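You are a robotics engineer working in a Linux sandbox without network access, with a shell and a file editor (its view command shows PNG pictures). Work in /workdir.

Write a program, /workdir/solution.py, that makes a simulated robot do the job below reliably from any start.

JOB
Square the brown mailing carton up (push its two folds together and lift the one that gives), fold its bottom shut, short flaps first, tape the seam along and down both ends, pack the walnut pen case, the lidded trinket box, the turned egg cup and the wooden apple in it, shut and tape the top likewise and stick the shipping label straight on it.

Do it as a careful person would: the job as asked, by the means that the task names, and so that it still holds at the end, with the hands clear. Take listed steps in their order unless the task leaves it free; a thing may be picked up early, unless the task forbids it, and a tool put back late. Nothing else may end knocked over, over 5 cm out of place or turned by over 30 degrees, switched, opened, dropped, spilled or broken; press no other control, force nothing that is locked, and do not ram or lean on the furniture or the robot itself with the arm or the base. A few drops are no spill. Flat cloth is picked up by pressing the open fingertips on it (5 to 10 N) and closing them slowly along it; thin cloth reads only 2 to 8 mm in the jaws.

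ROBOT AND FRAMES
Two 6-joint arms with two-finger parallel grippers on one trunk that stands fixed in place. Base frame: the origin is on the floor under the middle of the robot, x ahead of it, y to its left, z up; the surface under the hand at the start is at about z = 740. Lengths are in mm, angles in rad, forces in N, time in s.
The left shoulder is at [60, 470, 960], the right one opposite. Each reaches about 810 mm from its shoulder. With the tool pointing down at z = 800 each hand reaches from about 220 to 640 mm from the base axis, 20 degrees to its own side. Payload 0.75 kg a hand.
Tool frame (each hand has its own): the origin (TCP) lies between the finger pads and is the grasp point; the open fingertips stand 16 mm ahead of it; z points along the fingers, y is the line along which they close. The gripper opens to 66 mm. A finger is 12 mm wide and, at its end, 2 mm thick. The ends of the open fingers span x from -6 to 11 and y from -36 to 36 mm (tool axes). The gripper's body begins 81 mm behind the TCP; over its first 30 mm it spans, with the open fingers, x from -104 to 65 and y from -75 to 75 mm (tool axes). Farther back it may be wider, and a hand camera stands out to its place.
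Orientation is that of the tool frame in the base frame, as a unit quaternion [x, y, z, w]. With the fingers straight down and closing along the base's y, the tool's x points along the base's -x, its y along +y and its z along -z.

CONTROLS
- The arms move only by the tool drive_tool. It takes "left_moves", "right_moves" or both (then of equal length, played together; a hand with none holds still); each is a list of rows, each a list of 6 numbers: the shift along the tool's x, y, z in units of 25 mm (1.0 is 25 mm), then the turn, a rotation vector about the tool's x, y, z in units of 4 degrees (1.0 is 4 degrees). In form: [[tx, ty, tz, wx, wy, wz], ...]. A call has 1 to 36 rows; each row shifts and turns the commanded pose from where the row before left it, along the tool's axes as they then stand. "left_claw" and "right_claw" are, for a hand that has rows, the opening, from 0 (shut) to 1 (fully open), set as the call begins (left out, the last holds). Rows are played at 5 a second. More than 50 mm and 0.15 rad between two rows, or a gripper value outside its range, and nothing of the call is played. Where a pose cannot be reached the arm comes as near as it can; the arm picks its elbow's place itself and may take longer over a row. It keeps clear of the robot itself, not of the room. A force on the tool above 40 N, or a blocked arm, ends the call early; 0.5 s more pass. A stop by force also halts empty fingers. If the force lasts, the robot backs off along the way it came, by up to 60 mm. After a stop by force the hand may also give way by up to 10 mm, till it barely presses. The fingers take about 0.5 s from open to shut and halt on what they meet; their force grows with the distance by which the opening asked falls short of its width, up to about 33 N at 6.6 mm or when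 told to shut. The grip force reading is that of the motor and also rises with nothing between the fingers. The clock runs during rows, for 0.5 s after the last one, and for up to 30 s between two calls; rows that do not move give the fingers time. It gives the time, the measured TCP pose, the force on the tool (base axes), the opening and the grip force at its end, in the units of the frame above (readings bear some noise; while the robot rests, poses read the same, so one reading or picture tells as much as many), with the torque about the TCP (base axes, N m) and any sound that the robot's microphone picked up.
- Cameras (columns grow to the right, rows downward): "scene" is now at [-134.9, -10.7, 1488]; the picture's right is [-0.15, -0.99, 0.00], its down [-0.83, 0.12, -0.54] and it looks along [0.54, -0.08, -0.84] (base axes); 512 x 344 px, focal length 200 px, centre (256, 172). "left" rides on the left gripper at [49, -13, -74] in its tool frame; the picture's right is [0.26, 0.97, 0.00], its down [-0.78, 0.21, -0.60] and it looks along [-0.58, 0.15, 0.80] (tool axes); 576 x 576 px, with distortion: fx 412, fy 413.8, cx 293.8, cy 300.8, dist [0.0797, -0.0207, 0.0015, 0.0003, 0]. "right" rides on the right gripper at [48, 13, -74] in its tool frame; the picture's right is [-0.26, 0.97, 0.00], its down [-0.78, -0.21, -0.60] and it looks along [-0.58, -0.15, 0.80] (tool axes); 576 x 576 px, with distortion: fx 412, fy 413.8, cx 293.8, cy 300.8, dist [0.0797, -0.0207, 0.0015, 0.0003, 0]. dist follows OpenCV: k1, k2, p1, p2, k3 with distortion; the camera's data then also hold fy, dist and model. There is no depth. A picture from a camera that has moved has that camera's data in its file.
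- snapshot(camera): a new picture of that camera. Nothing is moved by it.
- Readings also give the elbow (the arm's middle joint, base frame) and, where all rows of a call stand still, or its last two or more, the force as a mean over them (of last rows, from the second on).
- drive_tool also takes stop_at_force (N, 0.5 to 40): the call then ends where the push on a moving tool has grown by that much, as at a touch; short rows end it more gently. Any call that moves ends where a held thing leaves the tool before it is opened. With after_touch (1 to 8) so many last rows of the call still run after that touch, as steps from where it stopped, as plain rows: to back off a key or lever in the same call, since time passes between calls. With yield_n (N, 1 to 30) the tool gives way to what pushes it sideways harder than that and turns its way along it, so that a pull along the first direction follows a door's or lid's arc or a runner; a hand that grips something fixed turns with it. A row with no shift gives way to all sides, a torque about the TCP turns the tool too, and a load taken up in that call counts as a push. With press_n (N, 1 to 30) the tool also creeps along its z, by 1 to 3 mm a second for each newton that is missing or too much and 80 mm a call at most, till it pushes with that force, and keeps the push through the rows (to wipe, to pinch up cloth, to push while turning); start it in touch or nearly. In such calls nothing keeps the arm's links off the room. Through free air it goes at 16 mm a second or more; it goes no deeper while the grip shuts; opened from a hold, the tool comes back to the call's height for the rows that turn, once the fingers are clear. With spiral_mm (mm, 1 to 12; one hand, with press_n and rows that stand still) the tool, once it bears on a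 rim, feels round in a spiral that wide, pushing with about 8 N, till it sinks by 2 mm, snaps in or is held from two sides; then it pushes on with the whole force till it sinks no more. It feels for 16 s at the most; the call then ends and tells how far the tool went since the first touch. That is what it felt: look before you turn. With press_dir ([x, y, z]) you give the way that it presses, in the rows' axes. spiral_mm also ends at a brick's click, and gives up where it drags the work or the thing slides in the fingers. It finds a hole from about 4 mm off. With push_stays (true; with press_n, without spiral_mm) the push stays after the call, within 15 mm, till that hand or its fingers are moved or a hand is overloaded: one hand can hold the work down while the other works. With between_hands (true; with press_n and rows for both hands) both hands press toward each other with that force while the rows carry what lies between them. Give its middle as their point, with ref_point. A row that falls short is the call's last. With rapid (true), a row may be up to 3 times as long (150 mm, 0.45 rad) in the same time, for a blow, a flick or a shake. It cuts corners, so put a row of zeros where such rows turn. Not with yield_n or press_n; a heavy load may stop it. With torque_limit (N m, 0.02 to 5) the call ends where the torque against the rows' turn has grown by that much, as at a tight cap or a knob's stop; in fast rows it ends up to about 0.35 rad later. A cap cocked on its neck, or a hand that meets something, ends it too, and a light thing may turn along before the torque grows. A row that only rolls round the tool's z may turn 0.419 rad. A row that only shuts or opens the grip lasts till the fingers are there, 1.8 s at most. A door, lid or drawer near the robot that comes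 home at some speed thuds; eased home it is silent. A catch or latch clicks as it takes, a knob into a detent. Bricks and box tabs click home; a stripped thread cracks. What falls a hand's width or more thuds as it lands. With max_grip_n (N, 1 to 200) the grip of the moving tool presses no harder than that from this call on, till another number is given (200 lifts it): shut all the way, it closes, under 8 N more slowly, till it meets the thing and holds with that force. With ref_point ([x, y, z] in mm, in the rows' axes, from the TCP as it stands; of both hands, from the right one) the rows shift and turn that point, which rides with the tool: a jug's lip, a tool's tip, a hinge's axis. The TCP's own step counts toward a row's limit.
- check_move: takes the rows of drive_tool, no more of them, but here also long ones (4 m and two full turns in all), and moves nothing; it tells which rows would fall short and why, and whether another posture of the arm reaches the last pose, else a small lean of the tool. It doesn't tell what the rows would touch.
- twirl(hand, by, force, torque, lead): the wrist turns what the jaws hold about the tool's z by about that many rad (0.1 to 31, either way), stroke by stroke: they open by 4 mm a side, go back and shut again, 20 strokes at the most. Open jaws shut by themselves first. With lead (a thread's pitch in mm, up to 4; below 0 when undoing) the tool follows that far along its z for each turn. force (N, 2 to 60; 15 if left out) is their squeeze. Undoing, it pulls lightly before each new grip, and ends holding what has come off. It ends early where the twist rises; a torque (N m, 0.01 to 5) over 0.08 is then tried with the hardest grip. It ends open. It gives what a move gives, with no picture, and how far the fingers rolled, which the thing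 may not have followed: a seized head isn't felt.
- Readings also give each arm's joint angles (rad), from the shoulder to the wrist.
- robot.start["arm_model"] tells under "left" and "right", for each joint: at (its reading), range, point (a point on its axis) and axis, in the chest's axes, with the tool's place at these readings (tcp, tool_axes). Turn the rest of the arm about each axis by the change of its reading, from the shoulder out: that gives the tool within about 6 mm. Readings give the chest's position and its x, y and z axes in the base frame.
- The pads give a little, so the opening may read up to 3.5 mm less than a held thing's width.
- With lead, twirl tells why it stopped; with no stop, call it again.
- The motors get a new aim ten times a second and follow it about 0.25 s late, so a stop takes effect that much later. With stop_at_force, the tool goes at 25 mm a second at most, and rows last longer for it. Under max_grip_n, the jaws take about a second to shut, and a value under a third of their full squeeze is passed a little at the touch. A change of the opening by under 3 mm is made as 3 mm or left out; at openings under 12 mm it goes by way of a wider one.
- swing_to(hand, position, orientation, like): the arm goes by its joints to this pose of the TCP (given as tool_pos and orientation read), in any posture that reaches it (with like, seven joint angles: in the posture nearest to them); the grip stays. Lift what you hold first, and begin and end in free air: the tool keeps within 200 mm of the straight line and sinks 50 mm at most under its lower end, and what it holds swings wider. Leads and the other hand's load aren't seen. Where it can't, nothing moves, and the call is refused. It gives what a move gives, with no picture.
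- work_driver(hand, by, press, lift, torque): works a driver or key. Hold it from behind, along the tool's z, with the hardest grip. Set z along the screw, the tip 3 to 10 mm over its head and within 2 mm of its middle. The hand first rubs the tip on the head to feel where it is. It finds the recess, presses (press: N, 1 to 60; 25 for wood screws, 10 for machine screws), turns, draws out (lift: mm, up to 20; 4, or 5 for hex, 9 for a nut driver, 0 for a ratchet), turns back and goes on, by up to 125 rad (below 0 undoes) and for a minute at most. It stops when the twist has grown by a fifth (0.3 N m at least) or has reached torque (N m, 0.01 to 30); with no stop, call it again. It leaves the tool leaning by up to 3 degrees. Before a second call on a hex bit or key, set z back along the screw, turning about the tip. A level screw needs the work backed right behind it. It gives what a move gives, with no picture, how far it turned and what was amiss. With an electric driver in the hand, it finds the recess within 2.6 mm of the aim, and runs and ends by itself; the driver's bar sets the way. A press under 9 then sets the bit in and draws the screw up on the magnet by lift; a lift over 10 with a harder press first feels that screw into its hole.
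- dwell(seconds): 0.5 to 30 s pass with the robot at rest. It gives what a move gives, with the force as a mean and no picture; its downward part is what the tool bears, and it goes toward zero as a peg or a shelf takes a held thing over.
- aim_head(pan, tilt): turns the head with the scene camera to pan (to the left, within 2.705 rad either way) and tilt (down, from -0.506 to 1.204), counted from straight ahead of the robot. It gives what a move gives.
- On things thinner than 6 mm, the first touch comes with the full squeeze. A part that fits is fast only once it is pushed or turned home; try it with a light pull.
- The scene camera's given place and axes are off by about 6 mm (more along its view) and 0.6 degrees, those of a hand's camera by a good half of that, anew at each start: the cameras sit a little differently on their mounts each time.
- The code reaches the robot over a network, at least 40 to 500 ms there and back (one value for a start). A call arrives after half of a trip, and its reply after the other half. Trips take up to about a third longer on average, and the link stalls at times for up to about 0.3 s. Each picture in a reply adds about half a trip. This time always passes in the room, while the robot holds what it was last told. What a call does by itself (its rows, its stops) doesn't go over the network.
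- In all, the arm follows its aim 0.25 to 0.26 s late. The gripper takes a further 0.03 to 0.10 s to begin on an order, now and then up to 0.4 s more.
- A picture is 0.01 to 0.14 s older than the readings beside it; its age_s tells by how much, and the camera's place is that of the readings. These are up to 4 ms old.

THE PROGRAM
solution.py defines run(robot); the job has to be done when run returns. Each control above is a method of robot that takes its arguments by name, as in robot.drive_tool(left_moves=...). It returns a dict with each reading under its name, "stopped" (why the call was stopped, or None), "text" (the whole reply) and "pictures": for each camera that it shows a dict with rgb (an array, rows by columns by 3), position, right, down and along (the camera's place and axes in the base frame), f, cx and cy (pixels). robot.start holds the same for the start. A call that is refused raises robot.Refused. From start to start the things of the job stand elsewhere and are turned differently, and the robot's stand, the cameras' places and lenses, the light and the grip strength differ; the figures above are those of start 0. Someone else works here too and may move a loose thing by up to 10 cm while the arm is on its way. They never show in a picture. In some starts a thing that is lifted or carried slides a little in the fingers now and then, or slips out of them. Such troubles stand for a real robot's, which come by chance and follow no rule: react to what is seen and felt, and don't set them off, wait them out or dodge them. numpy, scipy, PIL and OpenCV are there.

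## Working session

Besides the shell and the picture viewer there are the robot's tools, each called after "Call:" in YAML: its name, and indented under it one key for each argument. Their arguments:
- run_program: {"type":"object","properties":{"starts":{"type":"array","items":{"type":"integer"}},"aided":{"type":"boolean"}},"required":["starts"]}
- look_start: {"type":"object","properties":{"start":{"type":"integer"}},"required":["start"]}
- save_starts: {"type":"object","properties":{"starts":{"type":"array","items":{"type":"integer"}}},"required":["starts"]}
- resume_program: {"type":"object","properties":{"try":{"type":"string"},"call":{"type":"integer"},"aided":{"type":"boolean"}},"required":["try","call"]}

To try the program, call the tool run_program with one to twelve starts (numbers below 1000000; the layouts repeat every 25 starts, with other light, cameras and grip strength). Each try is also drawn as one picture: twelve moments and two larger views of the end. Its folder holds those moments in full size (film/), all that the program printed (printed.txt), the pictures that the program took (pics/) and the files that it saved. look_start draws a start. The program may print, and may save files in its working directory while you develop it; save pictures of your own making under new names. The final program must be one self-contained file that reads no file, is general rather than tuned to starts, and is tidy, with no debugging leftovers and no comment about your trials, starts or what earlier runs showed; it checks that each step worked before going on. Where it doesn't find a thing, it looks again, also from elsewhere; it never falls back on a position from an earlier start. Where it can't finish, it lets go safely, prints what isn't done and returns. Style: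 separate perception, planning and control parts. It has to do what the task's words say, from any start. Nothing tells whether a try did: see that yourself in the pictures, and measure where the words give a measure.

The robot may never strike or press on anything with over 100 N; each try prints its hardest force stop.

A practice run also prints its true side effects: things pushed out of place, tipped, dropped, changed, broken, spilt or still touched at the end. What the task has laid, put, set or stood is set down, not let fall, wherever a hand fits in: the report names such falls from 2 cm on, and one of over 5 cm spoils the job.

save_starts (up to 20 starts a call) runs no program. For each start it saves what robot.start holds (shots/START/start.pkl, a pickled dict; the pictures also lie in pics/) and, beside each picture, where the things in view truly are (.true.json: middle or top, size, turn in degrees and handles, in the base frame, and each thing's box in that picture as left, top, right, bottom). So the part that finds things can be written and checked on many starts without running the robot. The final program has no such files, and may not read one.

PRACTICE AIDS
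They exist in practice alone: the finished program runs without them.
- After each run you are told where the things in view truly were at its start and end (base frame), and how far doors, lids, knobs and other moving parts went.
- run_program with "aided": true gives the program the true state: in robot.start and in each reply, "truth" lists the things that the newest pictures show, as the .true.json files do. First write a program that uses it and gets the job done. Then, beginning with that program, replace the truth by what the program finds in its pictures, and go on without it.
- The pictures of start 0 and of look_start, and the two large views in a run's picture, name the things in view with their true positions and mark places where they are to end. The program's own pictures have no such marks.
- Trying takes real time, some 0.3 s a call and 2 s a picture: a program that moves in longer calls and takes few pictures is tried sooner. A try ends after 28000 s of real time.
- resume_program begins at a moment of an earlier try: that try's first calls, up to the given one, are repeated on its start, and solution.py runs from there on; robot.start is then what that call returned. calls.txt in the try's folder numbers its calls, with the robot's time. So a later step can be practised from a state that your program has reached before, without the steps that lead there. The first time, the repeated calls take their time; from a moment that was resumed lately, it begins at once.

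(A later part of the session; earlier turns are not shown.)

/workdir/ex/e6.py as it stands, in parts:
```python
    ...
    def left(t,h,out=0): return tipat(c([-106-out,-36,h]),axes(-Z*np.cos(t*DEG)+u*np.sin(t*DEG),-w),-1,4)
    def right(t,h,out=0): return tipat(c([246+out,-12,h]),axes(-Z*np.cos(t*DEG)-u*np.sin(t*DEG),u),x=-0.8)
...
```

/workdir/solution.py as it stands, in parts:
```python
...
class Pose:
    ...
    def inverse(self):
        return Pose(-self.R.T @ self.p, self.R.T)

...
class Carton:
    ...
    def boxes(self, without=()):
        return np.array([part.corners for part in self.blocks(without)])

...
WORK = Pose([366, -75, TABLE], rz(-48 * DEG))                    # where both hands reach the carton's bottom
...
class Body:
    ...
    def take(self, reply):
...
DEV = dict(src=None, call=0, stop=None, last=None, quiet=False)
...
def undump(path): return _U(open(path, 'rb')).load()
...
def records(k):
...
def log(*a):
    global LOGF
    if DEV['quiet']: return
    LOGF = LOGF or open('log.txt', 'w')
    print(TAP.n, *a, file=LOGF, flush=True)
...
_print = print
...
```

```bash
cd /workdir && for s in 165 183 174; do n=$(grep -m1 "hold_shut:2914" runs/096_start$s/log.txt | cut -d' ' -f1); grep "hold_shut:2914" runs/096_start$s/log.txt | cut -c1-160; tools/mv.sh 096_$s $((n-1)) $((n+2)) | cut -c1-200; done; n=$(grep -m1 "take_label:3109" runs/096_start182/log.txt | cut -d' ' -f1); tools/mv.sh 096_182 $((n-4)) $((n+12)) | cut -c1-200; grep -n "def taking_label" -A28 src/46_planner.py; grep -n "def spreading" -A16 src/46_planner.py; sed -n 118,183p src/42_routes.py
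```

```text
397 t688 hold_shut:2914<tape:3255 | r [ 399.8 -149.3  980.4] lag [ 31.3 -23.6  18.7] F [ -9   8 -27] push [0. 0. 0.] gap 43.9
867 t1470 hold_shut:2914<tape:3255 | r [ 444.7 -181.1  929.9] lag [ 1.9 -0.4 -0.4] F [-1  0 -2] push [0. 0. 0.] gap 44.2
396 hold_shut:2911| l [322 -24 929] lag [-0 -0 1] F [-1 1 7] push [-0 -0 -12] gap 33| r [395 -133 931] lag [2 -2 -1] F [-2 1 10] push [-0 -0 -12] gap 43
397 hold_shut:2914| r [399 -149 980] lag [31 -23 18] F [-9 8 -27] gap 43
398 park:2219| r [312 -474 1181] lag [1 3 2] F [3 -1 1] gap 43
399 claw:2122| r [311 -474 1180] lag [1 3 2] F [3 -1 2] gap 66
382 t628 hold_shut:2914<tape:3255 | r [ 399.6 -147.5  977.1] lag [ 29.6 -25.7  22.1] F [ -8   8 -28] push [0. 0. 0.] gap 44.5
1108 t1749 hold_shut:2914<tape:3255 | r [ 446.7 -183.   929.3] lag [1.6 0.4 0.2] F [ 0  1 -2] push [0. 0. 0.] gap 44.5
381 hold_shut:2911| l [323 -21 930] lag [-2 -2 1] F [-2 6 11] push [-0 -0 -12] gap 33| r [394 -133 929] lag [1 -2 -0] F [-4 -1 11] push [-0 -0 -12] gap 44
382 hold_shut:2914| r [399 -147 977] lag [29 -25 22] F [-8 8 -28] gap 44
383 park:2219| r [311 -467 1186] lag [1 -2 -2] F [2 0 2] gap 44
384 claw:2122| r [310 -468 1185] lag [3 -2 -2] F [2 0 0] gap 65
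364 t625 hold_shut:2914<tape:3255 | r [ 434.9 -177.6 1003. ] lag [-1.9  4.8 -3.9] F [ 0  0 -2] push [0. 0. 0.] gap 44.3
854 t1409 hold_shut:2914<tape:3255 | r [ 448.5 -176.8  931.3] lag [ 1.2  0.1 -1.8] F [ 2  2 -1] push [0. 0. 0.] gap 43.7
363 hold_shut:2911| l [318 -24 930] lag [2 0 1] F [-4 4 12] push [-0 -0 -12] gap 33| r [399 -135 930] lag [0 0 -1] F [3 4 3] push [-0 -0 -12] gap 44
364 hold_shut:2914| r [434 -177 1003] lag [-1 4 -3] F [0 0 -2] gap 44
365 park:2219| r [311 -472 1181] lag [2 2 1] F [3 -1 2] gap 44
366 claw:2122| r [310 -472 1181] lag [3 1 1] F [3 -1 2] gap 65
1040 begin:2200| l [472 5 897] lag [-0 0 2] F [-3 5 0] gap 66
1041 SIGHT label left True [548 -50] 6 err [-2 1] -0 age 0 0s
1043 begin:2200| l [488 29 822] lag [-0 -1 1] F [-3 1 2] gap 30
1044 settle:2110| l [487 27 822] lag [-0 0 0] F [-2 0 2] gap 30
1045 arrive:2116| l [510 -37 812] lag [0 -0 2] F [-3 2 2] gap 30
1046 settle:2110| l [511 -37 814] lag [-0 -0 0] F [1 -2 -2] gap 30
1047 claw:2122| l [513 -39 824] lag [-2 1 -9] F [1 1 -3] gap 0
1048 take_label:3114| l [503 -37 832] lag [-0 -1 2] F [4 -4 -4] gap 0
1049 take_label:3115| l [494 9 918] lag [0 -0 2] F [4 -4 -2] gap 0
1050 begin:2200| l [404 -36 923] lag [-1 -0 2] F [-6 4 1] gap 0
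1051 snap scene btf=90 bw=90 ftf=90 ltf=90 lw=90 rtf=90 rw=90
1051 STEP 17 stick it on t1914
1052 snap scene btf=90 bw=90 ftf=90 ltf=90 lw=90 rtf=90 rw=90
1053 TRACK stick_label:3129 [378 -82 792] yaw -46 lean 90 [90 90 90 90] err [1 -1 0] spread 0 yaw -0 0s
1054 begin:2200| l [404 -36 922] lag [-0 -0 3] F [-4 3 2] gap 0
1055 settle:2110| l [404 -38 928] lag [-1 0 -1] F [0 -1 -1] gap 0
1056 settle:2110| l [403 -37 925] lag [-0 -0 1] F [6 -6 -3] gap 0
88:    def spreading(self, carton):
89-        """The ways that push both long flaps out from inside, opposite each other, as far as there is room."""
90-        room, pairs = Room(self.blocks), []
91-        last = {k: next((angle + 4 for angle in range(-104, -121, -4) if room.clearance(
92-            dots(carton.flap(k, 0, angle * DEG)([[x, 0, FLAP] for x in range(-102, 103, 12)]))) < 5), -120) for k in (0, 2)}
93-        for along in (55, 65, 45, 35):
94-            ways = []
95-            for arm, k, sign in ((self.left, 2, 1), (self.right, 0, -1)):
96-                poses = [flap_spread(carton, k, angle, sign * along)
97-                         for angle in np.linspace(carton.flaps[0, k] / DEG + 14, last[k], 10)]
98-                ways.append(best_way(arm, [(0.4 * abs(along - 55), [poses[0].shifted(45 * Z)] + poses, None)], 0,
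99-                                     Room(self.blocks + carton.blocks(without=[k]))))
100-            pairs += [ways] * all(ways)
101-        if not pairs:
102-            raise Failed("there is no room or reach to spread the flaps")
103-        return max(pairs, key=lambda ways: min(min(way.room, 20) - way.cost for way in ways))
104-
            return first + last[::-1]

    # Trees of ways grow from both ends, toward postures chosen by chance, till they meet.
    rng, found = np.random.default_rng(0), []
    for attempt in range(4000):
        tree, opposite = trees if attempt % 2 else trees[::-1]
        spread = np.array([0.5, 0.5, 0.5, 0.9, 0.7, 1.0]) * min(0.5 + attempt / 800, 1.5)
        target = start + (goal - start) * rng.uniform() + spread * rng.normal(size=6) - [0, 0.3, 0, 0, 0, 0]
        branch = min(tree, key=lambda way: length([way[-1], target]))
        q = branch[-1] + (target - branch[-1]) * min(1, rng.uniform(60, 400) / length([branch[-1], target]))
        if arm.spare(q) > 0.02 and abs(q[4]) > 0.25 and free(branch[-1], q):
            tree.append(branch + [q])
            mate = min(opposite, key=lambda way: length([way[-1], q]))
            if free(q, mate[-1]):
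                found.append(shortened((tree[-1] + mate[::-1])[::1 if attempt % 2 else -1]))
        if len(found) >= 5 or found and attempt > 600:
            return min(found, key=length)
    raise Failed(f"the {arm.name} arm finds no clear way to {np.round(arm.tool(goal).p)}")


class Way:
    """Poses that an arm's tool is to pass with the fingers gap apart. start holds the joint
    angles for the first one; the wrist is bent backward only if need be, or if that is asked for.
    room is the least distance (mm) on the way from an obstacle, from the end of the arm's reach,
    or between the gripper's body and the table."""

    def __init__(self, arm, poses, gap, balls, room, cost=0.0, detail=None, backward=False):
        self.arm, self.poses, self.gap, self.cost, self.detail = arm, poses, gap, cost, detail
        self.start, self.room, self.balls, chosen = None, -1000.0, [], None
        first = arm.joints(poses[0])
        for penalty in () if first is None else (0,) if backward else (0, 12):
            path = [other_wrist(first) if penalty or backward else first]
            while len(path) < len(poses) and path[-1] is not None:
                path.append(arm.joints(poses[len(path)], path[-1]))
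            if path[-1] is None:
                return
            if len(path) < 2 or np.abs(np.diff(path, axis=0)).max() < 1.3:
                spare = min(200 * min(min(arm.spare(q), q[4] * np.sign(path[0][4]) - 0.15) for q in path), 60)
                if min(spare, 25) - penalty > min(self.room, 25):
                    chosen, self.start, self.room = path, path[0], spare
            if self.room > 13:
                break
        if self.room > 0:
            self.balls = [arm_balls(arm, q, balls) for q in chosen]
            body = np.concatenate([each[FINGERS:FINGERS + len(BODY_BALLS)] for each in self.balls])
            self.room = min(self.room, room.clearance(np.concatenate(self.balls)),
                            np.min(body[:, 2] - body[:, 3]) - TABLE)

    def __getitem__(self, index):
        return self.poses[index]

    @property
    def merit(self):
        """A measure by which to compare ways; those with the wrist bent backward lose a little."""
        return min(self.room, 15) - self.cost - 4 * (self.start[4] < 0)


def best_way(arm, options, gap, room, carried=(), enough=25.0, backward=False):
    """Of options (cost, poses, detail), the way with the most room for its cost, or None."""
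    best, top, balls = None, -np.inf, hand_balls(gap, carried)
    for cost, poses, detail in options:
        if enough - cost > top:
            way = Way(arm, poses, gap, balls, room, cost, detail, backward)
            if way.room > 0 and min(way.room, enough) - cost > top:
                best, top = way, min(way.room, enough) - cost
    return best
```

```bash
cd /workdir && cat > tmp/boxes.py <<'E'
B={'rail':((-37,28),(-76,76),(-103,-81)),'motor':((-40,20),(-20,20),(-140,-103)),'cam':((43,65),(-25,25),(-97,-75)),'brk':((-104,-40),(-28,28),(-143,-100)),'wrist':((-30,30),(-30,30),(-200,-140))}
def pts(b): return np.array(list(itertools.product(*[np.linspace(lo,hi,int((hi-lo)/6)+2) for lo,hi in b])))
PT={k:pts(b) for k,b in B.items()}; ALLP=np.concatenate(list(PT.values()))
def gap(A,C):
    best=(1e9,)
    T=C.inverse()@A
    for k,p in PT.items():
        q=T(p)
        for j,b in B.items():
            b=np.array(b); d=np.abs(q-b.mean(1))-(b[:,1]-b[:,0])/2
            dist=(np.linalg.norm(np.maximum(d,0),axis=1)+np.minimum(d.max(1),0)).min()
            if dist<best[0]: best=(round(dist),k,j)
    return best
E
cat > tmp/b5.py <<'E'
exec(open('solution.py').read()); DEV['quiet']=True; TAP=None; log=lambda *a:None
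import re
exec(open('tmp/boxes.py').read())
for s in (165,183,174,173,177):
    d='runs/096_start%d'%s
    R=records('96_%d'%s)
    job=undump(sorted(glob.glob(d+'/ck_*'))[-1])[1]; c=job.cell
    for e in [int(l.split()[0]) for l in open(d+'/log.txt') if 'hold_shut:2914' in l]:
        for k in (e-1,e,e+1):
            c.body.take(R[k][2]); Wi=WORK.inverse(); A,C=Wi@c.left.pose,Wi@c.right.pose
            _print(s,k,gap(A,C),'L',A.p,(A.R[:,0]*10).round(),R[k][2]['left_force'],'R',C.p,(10*C.R[:,0]).round(),(10*C.R[:,2]).round())
E
python3 tmp/b5.py; sed -n 1,75p src/60_cell.py
```

```text
165 396 (10, 'brk', 'rail') L [-66.2   1.4 189.9] [-10.  -0.  -2.] [-1.0, 1.3, 7.0] R [ 62.8 -17.4 191. ] [ -0. -10.  -1.] [ -0.   1. -10.]
165 397 (-4, 'brk', 'rail') L [-56.8  -2.6 215.2] [-9.  0. -3.] [4.7, -9.5, 25.8] R [ 77.8 -24.6 240.4] [  1. -10.  -0.] [ -0.   0. -10.]
165 398 (412, 'brk', 'brk') L [-64.7   0.3 193.3] [-10.  -0.  -3.] [2.0, -2.5, 8.1] R [ 260.6 -307.3  441.1] [ 7. -5. -5.] [-4.  4. -8.]
165 866 (14, 'brk', 'rail') L [-61.4   2.1 120.8] [-10.  -0.  -3.] [-3.0, 3.4, 13.9] R [ 83.3 -11.1 121.7] [ -0. -10.  -1.] [  0.   1. -10.]
165 867 (46, 'brk', 'rail') L [-61.    1.9 120.9] [-10.  -0.  -3.] [-2.8, 4.3, 13.1] R [131.5 -12.5 189.9] [ -0. -10.  -1.] [ -0.   1. -10.]
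165 868 (450, 'brk', 'brk') L [-61.    1.9 120.9] [-10.  -0.  -3.] [-1.9, 3.9, 12.7] R [ 256.6 -304.5  444.4] [ 7. -5. -5.] [-4.  4. -9.]
183 381 (12, 'brk', 'rail') L [-67.9   4.  190.2] [-10.  -0.  -3.] [-2.3, 5.6, 11.4] R [ 62.2 -18.3 189.5] [ -0. -10.  -1.] [  0.   1. -10.]
183 382 (-3, 'brk', 'rail') L [-58.8  -0.9 212.5] [-9.  0. -3.] [3.9, -9.0, 25.0] R [ 76.4 -23.5 237.1] [  1. -10.  -0.] [ -0.   0. -10.]
183 383 (408, 'brk', 'brk') L [-65.2   0.3 191.7] [-10.   0.  -3.] [2.5, -2.5, 12.1] R [ 255.2 -303.5  446. ] [ 7. -5. -5.] [-4.  4. -9.]
183 1107 (14, 'brk', 'rail') L [-54.7   7.6 121.5] [-10.   0.  -3.] [-0.7, 1.2, 10.4] R [ 84.9 -11.3 120.9] [ -0. -10.  -1.] [ -0.   1. -10.]
183 1108 (44, 'brk', 'rail') L [-54.6   7.5 121.7] [-10.   0.  -3.] [-1.2, 3.3, 10.7] R [134.3 -12.3 189.3] [ -0. -10.  -1.] [ -0.   1. -10.]
183 1109 (450, 'brk', 'brk') L [-54.6   7.5 121.6] [-10.   0.  -3.] [-1.0, 2.4, 10.7] R [ 257.2 -303.6  445.2] [ 7. -5. -5.] [-4.  4. -9.]
174 363 (13, 'brk', 'rail') L [-69.2  -1.8 190.2] [-10.   0.  -3.] [-3.5, 4.2, 12.2] R [ 67.6 -16.  190.5] [ -0. -10.  -1.] [  0.   1. -10.]
174 364 (45, 'brk', 'rail') L [-65.5  -2.4 191.1] [-10.   0.  -3.] [0.9, -2.5, 9.6] R [122.3 -17.5 263. ] [ -0. -10.  -1.] [  0.   1. -10.]
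174 365 (411, 'brk', 'brk') L [-65.7  -2.3 190.9] [-10.   0.  -3.] [0.5, -2.7, 11.0] R [ 258.8 -307.   441.9] [ 7. -5. -5.] [-4.  4. -8.]
174 853 (13, 'brk', 'rail') L [-60.4   7.5 121.1] [-10.  -0.  -3.] [0.0, 1.8, 7.4] R [ 81.9  -5.8 121.6] [  0. -10.  -1.] [ -0.   1. -10.]
174 854 (46, 'brk', 'rail') L [-60.3   7.5 121.2] [-10.  -0.  -3.] [-0.6, 2.9, 8.3] R [130.9  -6.8 191.3] [  0. -10.  -1.] [ -0.   1. -10.]
174 855 (454, 'brk', 'brk') L [-60.3   7.5 121.2] [-10.  -0.  -3.] [-2.2, 2.8, 8.2] R [ 259.2 -305.   443.6] [ 7. -5. -5.] [-4.  4. -9.]
173 346 (13, 'brk', 'rail') L [-91.9  -8.8 190.3] [-10.  -0.  -3.] [-1.0, -1.2, 8.0] R [ 50.4 -23.3 191.6] [  0. -10.  -1.] [ -0.   1. -10.]
173 347 (48, 'brk', 'rail') L [-92.1  -9.8 190.3] [-10.  -0.  -3.] [-0.4, 0.6, 9.5] R [101.9 -23.  259.3] [  0. -10.  -1.] [  0.   1. -10.]
173 348 (422, 'brk', 'brk') L [-92.   -9.7 190.4] [-10.  -0.  -3.] [-1.1, 0.1, 8.9] R [ 258.2 -305.9  442.3] [ 7. -5. -5.] [-4.  4. -9.]
173 795 (13, 'brk', 'rail') L [-58.2   5.3 121. ] [-10.   0.  -3.] [-0.4, 2.2, 8.8] R [ 82.5  -9.7 122.5] [  0. -10.  -1.] [  0.   1. -10.]
173 796 (46, 'brk', 'rail') L [-58.4   5.3 121.1] [-10.   0.  -3.] [-1.2, 2.8, 10.3] R [132.6 -10.2 190.4] [ -0. -10.  -1.] [ -0.   1. -10.]
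173 797 (451, 'brk', 'brk') L [-58.3   5.2 121.1] [-10.   0.  -3.] [-0.8, 3.1, 12.5] R [ 256.9 -304.   445.5] [ 7. -5. -5.] [-4.  4. -9.]
177 452 (16, 'brk', 'rail') L [-92.5  -7.8 190.9] [-10.  -0.  -3.] [-1.6, 3.1, 9.1] R [ 52.4 -30.6 190.3] [  0. -10.  -1.] [  0.   1. -10.]
177 453 (49, 'brk', 'rail') L [-92.7  -9.3 190.8] [-10.  -0.  -3.] [-1.1, 3.2, 10.1] R [102.5 -30.3 259.9] [ -0. -10.  -1.] [  0.   1. -10.]
177 454 (424, 'brk', 'brk') L [-92.7  -9.3 190.8] [-10.  -0.  -3.] [-1.9, 2.8, 11.7] R [ 261.7 -306.7  441.2] [ 7. -5. -5.] [-4.  4. -9.]
177 891 (14, 'brk', 'rail') L [-58.1  10.8 121.4] [-10.   0.  -3.] [0.3, 0.3, 9.4] R [ 83.   -8.7 121.5] [ -0. -10.  -1.] [ -0.   1. -10.]
177 892 (49, 'brk', 'rail') L [-58.2  10.7 121.4] [-10.   0.  -3.] [-2.4, 3.7, 12.9] R [134.8  -9.3 190.2] [ -0. -10.  -1.] [ -0.   1. -10.]
177 893 (453, 'brk', 'brk') L [-58.2  10.7 121.4] [-10.   0.  -3.] [-0.6, 2.3, 12.8] R [ 257.4 -303.6  444.5] [ 7. -5. -5.] [-4.  4. -9.]
# ======================================================================================
# The job: keeping track of the scene and getting about in it
# ======================================================================================


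class Cell:
    """The robot, and what it knows of the table and the things on it."""

    def __init__(self, robot):
        self.body = Body(robot)
        self.eyes = Eyes(self.body)
        self.left, self.right = self.body.left, self.body.right
        self.fixtures, self.table, self.rear = STAND + [UNSEEN], None, np.inf
        self.gun_home = self.gun_place = None    # where the tape gun lay at first, and where it is kept
        self.things, self.packed = {}, {}        # poses on the table, and in the carton's frame
        self.fallen = set()                      # the items that have slipped out of the fingers
        self.stiff = False                       # whether the carton's folds have withstood a push
        self.carton = self.label = None          # label: its pose once it is on the carton

    def planner(self, without=()):
        return Planner(self.left.arm, self.right.arm, self.fixtures + blocks_of(self.things, without))

    def carton_blocks(self, carton=None):
        """The carton's blocks, and those of what is in it."""
        carton = carton or self.carton
        if carton is None:
            return []
        return carton.blocks() + [part.placed(carton.pose) for part in blocks_of(self.packed)]

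    # ---- getting about

    def other(self, hand):
        return self.left if hand is self.right else self.right

    def go(self, hand, q, gap=None):
        """Takes a hand to joint angles q, clear of everything, and opens it to gap."""
        room = Room([TABLE_TOP] + self.fixtures + blocks_of(self.things) + self.carton_blocks(),
                    self.other(hand).balls(self.other(hand).carried))
        balls = hand_balls(hand.gap if gap is None else gap, hand.carried)
        self.body.travel(hand, plan_route(hand.arm, balls, hand.q, q, room, hand.held), gap=gap)

    def begin(self, way):
        """Takes a hand to the start of its way, and returns that hand."""
        hand = self.body.hands[way.arm.name]
        self.go(hand, way.start, None if hand.held else way.gap)
        self.body.settle(hand, within=3)
        return hand

    def alone(self, way):
        """As begin, with the other hand out of the way."""
        self.park(self.other(self.body.hands[way.arm.name]))
        return self.begin(way)

    def free_hands(self):
        return [hand for hand in (self.left, self.right) if not hand.held and not hand.push.any()]

    def parked(self):
        return [hand for hand in (self.left, self.right) if np.abs(hand.q - PARKED[hand.name]).max() < 0.2]

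    def park(self, *hands):
        """Takes the given hands, or both, out of the way, unless they hold or press something."""
        for hand in hands or (self.left, self.right):
            if hand in self.free_hands() and hand not in self.parked():
                self.go(hand, PARKED[hand.name])
                if hand.gap < 45:
                    self.body.claw(FULL_GAP, hand)

    # ---- seeing

    def calibrate(self):
        """Finds the flat carton and measures the cameras and the arms against it."""
        body, eyes, arms = self.body, self.eyes, {name: hand.arm for name, hand in self.body.hands.items()}
        body.follow({hand: joint_path(hand.arm, [hand.q, PARKED[name]]) for name, hand in body.hands.items()},
                    dict.fromkeys(body.hands.values(), FULL_GAP))
        for pan, tilt in ((-0.25, 0.9), (-0.6, 0.9), (0.2, 0.9)):
```

```bash
cd /workdir && for d in runs/096_*; do grep -B1 "claw:2122<take_label" $d/log.txt | cut -c1-150 | sed 's/push.*gap/gap/'; done; grep -n "def .*label" src/46_planner.py; sed -n '/def take_label/,$p' src/66_taping.py
```

```text
978 t1693 settle:2110<arrive:2119 | l [535.3 162.9 821.9] lag [ 0.2 -0.   0.6] F [ 3 -2 -3] gap 29.9
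979 t1695 claw:2122<take_label:3111 | l [536.7 163.4 828.7] lag [-1.2 -0.5 -6.2] F [ 2 -1 -2] gap 0.0
905 t1549 settle:2110<arrive:2119 | l [545.3  18.3 817.7] lag [-0.2  0.2 -0.5] F [ 4 -2 -4] gap 30.0
906 t1551 claw:2122<take_label:3111 | l [547.3  18.4 826. ] lag [-2.2  0.2 -8.8] F [ 2 -2 -1] gap 0.4
971 t1622 settle:2110<arrive:2119 | l [553.8  85.6 821.6] lag [-0.3  0.5  0.9] F [ 0  0 -3] gap 30.0
972 t1623 claw:2122<take_label:3111 | l [555.8  85.5 830.3] lag [-2.2  0.5 -7.8] F [0 1 1] gap 0.0
985 t1835 settle:2110<arrive:2119 | l [555.8  72.4 819.2] lag [-0.2  0.5 -0.2] F [ 0  0 -2] gap 30.0
986 t1836 claw:2122<take_label:3111 | l [557.6  71.  826.9] lag [-2.   1.9 -7.9] F [ 1 -2 -2] gap 0.3
1120 t1892 settle:2110<arrive:2119 | l [608.4  75.1 822.3] lag [-0.2 -0.2  0.3] F [-4  6  1] gap 30.1
1121 t1894 claw:2122<take_label:3111 | l [610.3  75.3 826.3] lag [-2.1 -0.3 -3.7] F [-7  6  4] gap 0.0
1003 t1923 settle:2110<arrive:2119 | l [560.9  97.  817.8] lag [-0.8  0.  -0.6] F [ 0  2 -4] gap 29.9
1004 t1924 claw:2122<take_label:3111 | l [562.9  96.5 824.3] lag [-2.8  0.5 -7.1] F [ 0  0 -1] gap 0.3
1046 t1833 settle:2110<arrive:2119 | l [539.6 132.9 822.1] lag [-0.7 -0.3  0.4] F [ 2 -4 -2] gap 29.9
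1047 t1835 claw:2122<take_label:3111 | l [540.5 133.1 827.2] lag [-1.6 -0.5 -4.7] F [ 2 -4 -1] gap 0.0
951 t1638 settle:2110<arrive:2119 | l [559.3  88.9 821.1] lag [-0.4  0.1  1.4] F [-2  2  3] gap 29.9
952 t1640 claw:2122<take_label:3111 | l [560.2  87.3 828.3] lag [-1.2  1.7 -5.7] F [-7  7  7] gap 0.0
999 t1756 settle:2110<arrive:2119 | l [518.5  18.4 815.1] lag [0.4 0.1 2.1] F [ 3 -2 -3] gap 29.6
1000 t1758 claw:2122<take_label:3111 | l [519.8  18.5 824.7] lag [-0.9  0.1 -7.5] F [ 2 -1 -1] gap 0.2
1202 t2013 arrive:2116<take_label:3110 | l [555.   82.3 822.7] lag [ 0.6  0.5 -0.2] F [-2  3  1] gap 29.6
1203 t2014 claw:2122<take_label:3111 | l [557.1  81.3 828.4] lag [-1.4  1.5 -5.9] F [-5  5  6] gap 0.3
1046 t1904 settle:2110<arrive:2119 | l [511.3 -37.7 814.4] lag [-0.3 -0.1  0.8] F [ 1 -2 -2] gap 30.1
1047 t1905 claw:2122<take_label:3111 | l [513.2 -39.2 824.2] lag [-2.2  1.5 -9. ] F [ 1  1 -3] gap 0.3
1216 t1960 settle:2110<arrive:2119 | l [575.4  47.9 816.3] lag [-0.  -0.7  0.9] F [ 0  0 -3] gap 30.0
1217 t1962 claw:2122<take_label:3111 | l [576.4  46.  823.6] lag [-1.   1.2 -6.4] F [ 1 -1 -1] gap 0.4
168:        def clearance(points):    # as high up as the label hangs
def take_label(cell):
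    """Peels the label off its feeder, and holds it over the carton."""
    body = cell.body
    cell.park()
    cell.track()
    cell.seek(["label"])
    hand, (way,) = cell.approach("label", lambda: [cell.planner(["label"]).peeling(cell.things["label"], cell.carton)])
    body.settle(hand)
    body.arrive(hand, way[1], 40)
    body.claw(0, hand)
    if hand.gap > 3:
        raise Failed("the fingers have caught the feeder")
    body.move({hand: way[2]}, 20)
    body.move({hand: way[3]}, 40)
    hand.held, pose = ("peeled label", way.detail.inverse()), cell.things["label"]
    cell.begin(cell.planner().stickings(hand.arm, way.detail, cell.carton)[0][1])
    left_behind = find_on_table(cell.eyes.view(), THINGS["label"].looks, 2 * np.pi, pose)
    if left_behind and left_behind.apart(pose)[0] < 12:
        hand.held = None
        raise Failed("the fingers missed the label")


def stick_label(cell):
    """Lays the label along the seam, and lets go of it once the other hand presses on its far end."""
    body, hand = cell.body, cell.left if cell.left.held else cell.right
    if not hand.held:
        return
    plans = cell.planner().stickings(hand.arm, hand.held[1].inverse(), cell.track())
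    if not plans:
        raise Failed("there is no room or reach to lay the label")
    _, lay, press = plans[0]
    cell.begin(lay)
    body.settle(hand)
    body.move({hand: lay[1:-1]}, 20)
    cell.label, hand.held = lay.detail, None
    body.settle(hand)
    presser = cell.begin(press)
    dab(body, presser, press[1])
    body.claw(lay.gap, hand)
    body.move({hand: hand.aim.shifted(lay.detail.R @ [-25, 0, 2])}, 15)
    body.move({hand: hand.retreat(70)})
    body.move({presser: press[0]}, 30, pushes={presser: 0 * Z})


def dab(body, hand, pose):
    """Presses the fingertips down at pose."""
    body.move({hand: pose.shifted(24 * Z)}, 60)
    body.move({hand: pose.shifted(2 * Z)}, 30)
    body.bear_down(hand, 6)


def smooth_label(cell):
    """Looks where the label lies, presses all of it down, and checks that it is straight."""
    body = cell.body
    for look in (True, False):
        cell.park()
        view = cell.look_at(cell.free_hands(), cell.label.p, 260, [Z, Z - 0.4 * X, Z - X]) or cell.eyes.view()
        seen = find_on_table(view, {"white": [LABEL.corners + (cell.label.p[2] - TABLE) * Z]}, np.pi,
                             on_table(*cell.label.p[:2], cell.label.yaw))
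        if not seen:
            raise Failed("the label isn't on the carton")
        cell.label = Pose([*seen.p[:2], cell.label.p[2]], seen.R)
        if look:
            way = cell.planner().smoothing(cell.label)
            hand = cell.alone(way)
            for pose in way[1:]:
                dab(body, hand, pose)
                body.move({hand: pose.shifted(24 * Z)}, 30, pushes={hand: 0 * Z})
            body.move({hand: hand.retreat(80)})
    cell.park()
    if abs(wrap(cell.label.yaw - cell.carton.pose.yaw, np.pi)) > 8 * DEG:
        raise Failed("the label is askew")
```

```bash
cd /workdir && cat tools/mock.py | cut -c1-220; cat tools/mockall.sh; sed -n 75,219p src/60_cell.py
```

```text
"""kinematic stand-in with perfect perception: mock.py [-v] layouts..  checks planning, rows and unplanned collisions"""
import sys,pickle,glob,time,traceback,os
exec(compile(''.join(open(f).read() for f in sorted(glob.glob('/workdir/src/*.py'))),'/workdir/solution.py','exec'))
np.set_printoptions(precision=1, suppress=True, linewidth=220)
V='-v' in sys.argv; L=pickle.load(open('/workdir/tmp/lay2.pkl','rb')); LAST=os.environ.get('LAST'); JIT=int(os.environ.get('JIT',0))
class Mock:
    class Refused(Exception): pass
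    def __init__(s,lay):
        s.q=dict(lay['q']); s.gap={h:66. for h in HANDS}; s.A={h:Arm(h) for h in HANDS}; s.t=s.n=s.pics=0; s.start=s.rep(); s.cpu=time.process_time(); s.most=0
    def rep(s):
        r=dict(stopped=None,text='',time=s.t,heard='rip')
        for h in HANDS:
            P=s.A[h].tool(s.q[h]); r[h+'_tool_pos']=P.p; r[h+'_orientation']=Rotation.from_matrix(P.R).as_quat(); r[h+'_joint angles']=np.insert(s.q[h],2,0); r[h+'_finger_gap']=s.gap[h]; r[h+'_force']=-s.cell.body.hands[
        return r
    def drive_tool(s,**a):
        n=set(); s.n+=1
        for h in HANDS:
            if h+'_moves' not in a: continue
            assert 1<=len(a[h+'_moves'])<=36; n.add(len(a[h+'_moves'])); hand=s.cell.body.hands[h]; s.q[h]=hand.goal.copy()
            if hand.point.any() and abs(hand.push[2]+5.5)<1e-6 and s.cell.carton.pose.inverse()(hand.aim(hand.point))[0]<-112: s.q[h]=hand.arm.joints(hand.aim.shifted(-12*Z),hand.q)-hand.arm.offsets
            if h+'_claw' in a:
                s.gap[h]=a[h+'_claw']*66
                if s.gap[h]==0:
                    f=sys._getframe(1); names=[]
                    while f: names.append(f.f_code.co_name); name=f.f_locals.get('name') if f.f_code.co_name=='grip_on' else locals().get('name'); f=f.f_back
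                    if 'claw' in names: s.gap[h]=THINGS[name].width-1 if 'grip_on' in names else 0 if 'take_label' in names else 3
            for r in a[h+'_moves']: assert np.linalg.norm(r[:3])<=2 and np.linalg.norm(r[3:])*4*DEG<=.15
        assert len(n)==1; s.t+=.2*n.pop()+.5
        f=sys._getframe(1); names=[]
        while f: names.append(f.f_code.co_name); f=f.f_back
        return dict(s.rep(),heard='snap') if 'cut' in names else s.rep()
    def swing_to(s,hand,position,orientation,like): s.q[hand]=np.delete(like,2); s.t+=3; s.n+=1; return s.rep()
    def aim_head(s,**k): return s.rep()
    def dwell(s,**k): return s.rep()
def where():
    f,out=sys._getframe(2),[]
    while f and len(out)<2:
        if f.f_code.co_name not in('follow','move','press','travel','go','alone','trace','<lambda>','<dictcomp>'): out.append('%s:%d'%(f.f_code.co_name,f.f_lineno))
        f=f.f_back
    return '<'.join(out)
where2=lambda:' '.join(f.name for f in traceback.extract_stack())
find_on_table=lambda v,l,s,g=None,*a:g if s<4 else None
_follow=Body.follow; SEEN=set()
def follow(b,paths,claws=None,*a,**k):
    cell=b.robot.cell; n=max(map(len,paths.values())); w=where()
    for i in range(0,n,2):
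        B={h:arm_balls(h.arm,paths[h][min(i,len(paths[h])-1)] if h in paths else h.q,hand_balls((claws or {}).get(h,h.gap) or h.gap,h.carried)) for h in b.hands.values()}
        hits=[('arms',ball_gap(*B.values())+4)]
        for h in paths:
            hits+=[(h.name+' '+nm,Room(THINGS[nm].blocks_at(p)).clearance(B[h])+3) for nm,p in cell.things.items() if not(nm=='label' and 'take_label' in w+where2() or nm=='pen case' and 'rake' in w)]+[(h.name+' fixture'
        for h in paths:
            if h.held and h.held[0] in ITEMS:
                q=paths[h][min(i,len(paths[h])-1)]; B[h]=np.r_[arm_balls(h.arm,q,hand_balls(h.gap)),dots((h.arm.tool(q)@h.held[1])(THINGS[h.held[0]].skin))]
                hits=[x for x in hits if x[0]!=h.name+' label']+[(h.name+' label (real, '+h.held[0]+')',Room(THINGS['label'].blocks_at(cell.things['label'])).clearance(B[h])-2)]
        for nm,c in hits:
            if c<0 and (nm,w) not in SEEN: SEEN.add((nm,w)); print('   HIT',nm,round(c),w)
    if b.right in paths and b.right.held and b.right.held[0]=='tape gun' and 'begin' in w+'begin'*('lay_gun' in w and sys._getframe(1).f_code.co_name=='travel'):
        gz=max(abs(b.right.arm.tool(q).R[2,2]) for q in paths[b.right])
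        if V or gz>.66: print('   gz %.2f'%gz,len(paths[b.right]),w)
    return _follow(b,paths,claws,*a,**k)
Body.follow=follow
def calibrate_(c):
    body=c.body; lay=body.robot.lay; flat=lay['F']
    body.follow({hand: joint_path(hand.arm, [hand.q, PARKED[name]]) for name, hand in body.hands.items()})
    if JIT:
        for h in body.hands.values(): h.arm.errors=np.clip(RNG.normal(size=12),-1.8,1.8)*ERROR_SPREAD
    c.carton,c.table=lying_carton(flat,FLAT_LEAN),lay['table']
def sight(c,name,view,anywhere=False):
    c.things.setdefault(name,c.body.robot.lay['T'][name]); return True
def track(c,*h,**k):
    c.body.robot.pics+=1+len(h)+len(c.parked()); return c.carton
Cell.calibrate,Cell.sight,Cell.track=calibrate_,sight,track
def view(e,h=None): e.body.robot.pics+=1; return 1
is_gone=lambda *a:False; Cell.has_slid=lambda *a:False; Eyes.view=view; taped_share=lambda *a:1
if os.path.exists('/workdir/tools/mock_more.py'): exec(open('/workdir/tools/mock_more.py').read())
_mv=Planner.moving
def mv(p,*a,**k):
    t=time.process_time(); r=_mv(p,*a,**k)
    if V: print('   moving',r and [(w.arm.name, round(w.room), w.detail.p[:2].round().tolist(), round(np.arccos(-w[1].R[2, 2]) / DEG)) for w in r], '%.1fs' % (time.process_time()-t))
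    return r
Planner.moving=mv
_rk=Planner.raking
def rk(p,*a):
    r=_rk(p,*a)
    if 'approach' in where(): print('   rake',r and (round(r[0].room),round(np.arccos(-r[0][1].R[2,2])/DEG),round((r[0].detail[-1].yaw-r[0].detail[0].yaw)/DEG)))
    return r
Planner.raking=rk
_pw=plan_workplace
def plan_workplace(*a):
    t=time.process_time(); r=_pw(*a); print('   workplace',[(*p.p[:2].round().astype(int).tolist(),round(p.yaw/DEG)) for p in r[0]] or 'as is 0',r[2],'%.0fs'%(time.process_time()-t)); return r
for s in [int(a) for a in sys.argv[1:] if a[0]!='-'] or range(25):
    RNG=np.random.default_rng(s+100*JIT); lay=dict(L[s]); J=lambda v:on_table(*(np.array(v)+(JIT>0)*RNG.normal(size=3)*[2,2,.01]))
    lay['F']=J(lay['flat']); lay['T']={n:J(v) for n,v in lay['things'].items()}; m=Mock(lay); m.lay=lay; job=Job(m); m.cell=job.cell; SEEN.clear(); t0=time.process_time(); print('LAYOUT',s,flush=True)
    for what,step in job.steps():
        t=time.process_time()
        try: stepper(job,step)
        except Failed as e:
            print('  FAILED',what,':',e,'@',' > '.join('%s:%d'%(f.name,f.lineno) for f in traceback.extract_tb(sys.exc_info()[2])[1:]),flush=True); TILES.append(picture(job.cell)); cv2.putText(TILES[-1],'%d %s'%(s,what),
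        if V: print('  ',what,'calls',m.n,'t%.0f cpu %.0f'%(m.t,time.process_time()-t),flush=True)
        if what==LAST: break
    else: print('  OK calls',m.n,'pics',m.pics,'t %.0f cpu %.0f'%(m.t,time.process_time()-t0),flush=True)
if TILES:
    sys.path.append('/workdir/tools'); from mont import mont; mont(TILES[:12],'/workdir/tmp/m.png',3,1)
#!/bin/sh
cd /workdir; export OMP_NUM_THREADS=1 OPENBLAS_NUM_THREADS=1; tools/build.sh
python3 tools/mock.py $(seq 0 2 24) > tmp/mock_a.txt 2>&1 & python3 tools/mock.py $(seq 1 2 23) > tmp/mock_b.txt 2>&1; wait
cat tmp/mock_a.txt tmp/mock_b.txt | grep -v 'as is 0 \[\]' | tr '\n' '~' | sed 's/~LAYOUT/\nL/g; s/~ */; /g; s/workplace//g; s/trinket box/tri/g; s/egg cup/egg/g; s/pen case/pen/g' | cut -c1-${1:-260}
        for pan, tilt in ((-0.25, 0.9), (-0.6, 0.9), (0.2, 0.9)):
            body.aim_head(pan, tilt)
            flat = find_flat(eyes.view())
            if flat:
                break
        else:
            raise Failed("the flat carton isn't to be seen")
        outlines, fingertips = [], []
        for name, hand in body.hands.items():
            views, hand.arm.errors = [], np.zeros(12)
            for q in in_turn(hand.q, calibration_postures(hand.arm, flat(FLAT_MIDDLE))):
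                self.go(hand, q)
                views.append(eyes.view(hand))
            self.park(hand)
            eyes.gains[name] = colour_gains(views, flat)
            for view in views:
                view.balance(eyes.gains[name])
            outlines += filter(None, [lock_on(view, flat(FLAT_BOXES), ON_TABLE) or lock_on(view, flat(FLAT_BOXES), ON_FLOOR)
                                      for view in views])
            fingertips.append(Fingertips(views))
        if min(sum(outline.view.hand == name for outline in outlines) for name in HANDS) < 4:
            raise Failed("the hands' cameras don't show the flat carton well")
        flat, misses = calibrate(arms, outlines, fingertips, flat)
        if max(misses[:len(outlines)]) > 2.5:
            raise Failed("the pictures of the flat carton don't agree")
        body.aim_head(-0.25, 0.9)
        eyes.head_error = Pose()
        head = eyes.view()
        eyes.gains["scene"] = colour_gains([head], flat)
        head.balance(eyes.gains["scene"])
        eyes.head_error = head_error(head, flat)
        self.carton, self.table = lying_carton(flat, FLAT_LEAN), find_table(head)

    def solids(self, without=()):
        """What may hide a thing or be taken for it: the carton and the other things."""
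        carton = [] if self.carton is None or "carton" in without else list(self.carton.boxes())
        held = {hand.held[0]: hand.pose @ hand.held[1] for hand in (self.left, self.right) if hand.held}
        return carton + [points for name, pose in {**self.things, **held}.items() if name not in without
                         for solids in placed_looks(THINGS[name].looks, pose).values() for points in solids]

    def sight(self, name, view, anywhere=False):
        """Notes where the view shows a thing, near its known place or anywhere. False if nowhere."""
        thing, guess = THINGS[name], None if anywhere else self.things[name]
        pose = find_on_table(view, thing.looks, thing.symmetry, guess and on_table(*guess.p[:2], guess.yaw), self.solids([name]))
        if not pose and name in self.fallen:
            pose = find_on_card(view, thing, guess, self.solids([name, "carton"]))
            pose = pose if pose and self.carton.covers(pose.p) else None
        if pose is None or name in ITEMS and pose.p[0] > self.rear:    # that would be a drawing on the board
            return False
        self.things[name] = pose
        return True

    def look_at(self, hands, target, distance, directions):
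        """A view of target from the camera of one of the hands, or None if none gets there."""
        way = self.planner().viewing([hand.arm for hand in hands], target, distance, directions, self.carton_blocks())
        busy = [hand for hand in (self.left, self.right) if hand not in self.free_hands()]
        if way and all(ball_gap(way.balls[0], hand.balls(hand.carried)) > 25 for hand in busy):
            return self.eyes.view(self.alone(way))
        return None

    def seek(self, names):
        """Finds things with the head's camera, and failing that with those of the hands."""

        def unseen(names, view, anywhere=True):
            return [name for name in list(names) if not (name in self.things and self.sight(name, view)
                                                         or anywhere and self.sight(name, view, True))]

        missing = unseen(names, self.eyes.view(), anywhere=False)
        if missing:
            self.park()
            missing = unseen(missing, self.eyes.view())
        known = [self.things[name].p + step for name in missing if name in self.things
                 for step in 90 * np.array([0 * X, Y, -Y, -X, X])]
        for spot in known + [on_table(x, y).p for x in (600, 440, 300) for y in (100, -80, -260, -440, -620)]:
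            if missing and cv2.pointPolygonTest(self.table, tuple(spot[:2]), True) > -60:
                directions = [Z + 0.3 * unit((spot - self.carton.pose.p) * [1, 1, 0]), Z, Z - 0.4 * X, Z - X]
                view = self.look_at(self.free_hands(), spot, 380, directions)
                missing = unseen(missing, view) if view else missing
        if missing:
            raise Failed(f"the {missing[0]} isn't to be seen")

    def approach(self, name, plan):
        """Takes a hand to the start of the first of the ways that plan() gives for a thing, and
        plans anew by what its camera shows there, or on the way. Returns the hand and the ways, or None."""
        sure = False
        for attempt in range(6):
            ways = plan()
            if not ways:
                return None
            first, before = ways[0], self.things[name]
            if not sure and (attempt % 2 or not faces(first, before(THINGS[name].skin))):
                directions = [Z + k * unit(first.arm.shoulder - before.p) for k in (0.5, 1, 2, 4)]
                first = self.planner().viewing([first.arm], before.p, 270, directions, self.carton_blocks()) or first
            hand = self.alone(first)
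            if sure:
                return hand, ways
            seen = self.sight(name, self.eyes.view(hand))
            sure = seen and self.things[name].apart(before)[0] < 18
            if not seen or not (sure or attempt):
                self.park(hand)
                self.seek([name])
        raise Failed(f"the {name} isn't where it seems to be")

    def close_in(self, hand, name, pose, near):
        """Brings a hand's fingers round a thing. From near before it, it looks whether that is still there,
        and follows it if it is a little off. Along the line of sight, the picture tells little."""
        before = self.things[name]
        self.body.move({hand: pose.backed(near)})
        self.body.settle(hand)
        view = self.eyes.view(hand)
        gone = not self.sight(name, view) and is_gone(view, placed_looks(THINGS[name].looks, before))
        off, line = self.things[name].p - before.p, unit(pose.p - hand.pose(hand.arm.mount.p))
        shift = (off - off @ line * line) * [1, 1, 0]
        if gone or np.linalg.norm(shift) > 14 or np.any(np.array(self.things[name].apart(before)) > [32, 7 * DEG]):
            raise Failed(f"the {name} has been moved")
        if np.linalg.norm(shift) > 6:
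            pose = pose.shifted(shift)
            self.body.move({hand: pose.backed(near)}, 60)
        self.body.arrive(hand, pose, 45)

    def has_slid(self, hand, by):
        """Whether what a hand holds is seen to have shifted by that much anywhere; that is noted."""
        name, before = hand.held
        views = [self.eyes.view(each) for each in (None, self.other(hand))]
        now = fit_held(views, THINGS[name].looks, hand.pose, before, self.solids([name])) or before
        slid = np.abs(now(THINGS[name].skin) - before(THINGS[name].skin)).max() > by
        if slid:
            hand.held = name, now
        return slid

    def track(self, *hands, flaps=(), slack=16.0, shapes=()):
        """Notes where the head, the parked hands and the given ones see the carton, and the angles of the given
        flaps. It is looked for within slack of where it should be, then farther off and in other shapes."""
        views = [self.eyes.view(hand) for hand in (None, *hands, *self.parked())]
        others = self.solids(["carton"])
        carton = fit_carton(views, self.carton, others, flaps, slack)
        if carton is None:
            guess = find_carton(views[0], [self.carton, *shapes], others)
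            carton = guess and fit_carton(views, guess, others, flaps, slack)
        if carton is None:
            raise Failed("the carton isn't as it should be")
        self.carton = carton
        return carton
```

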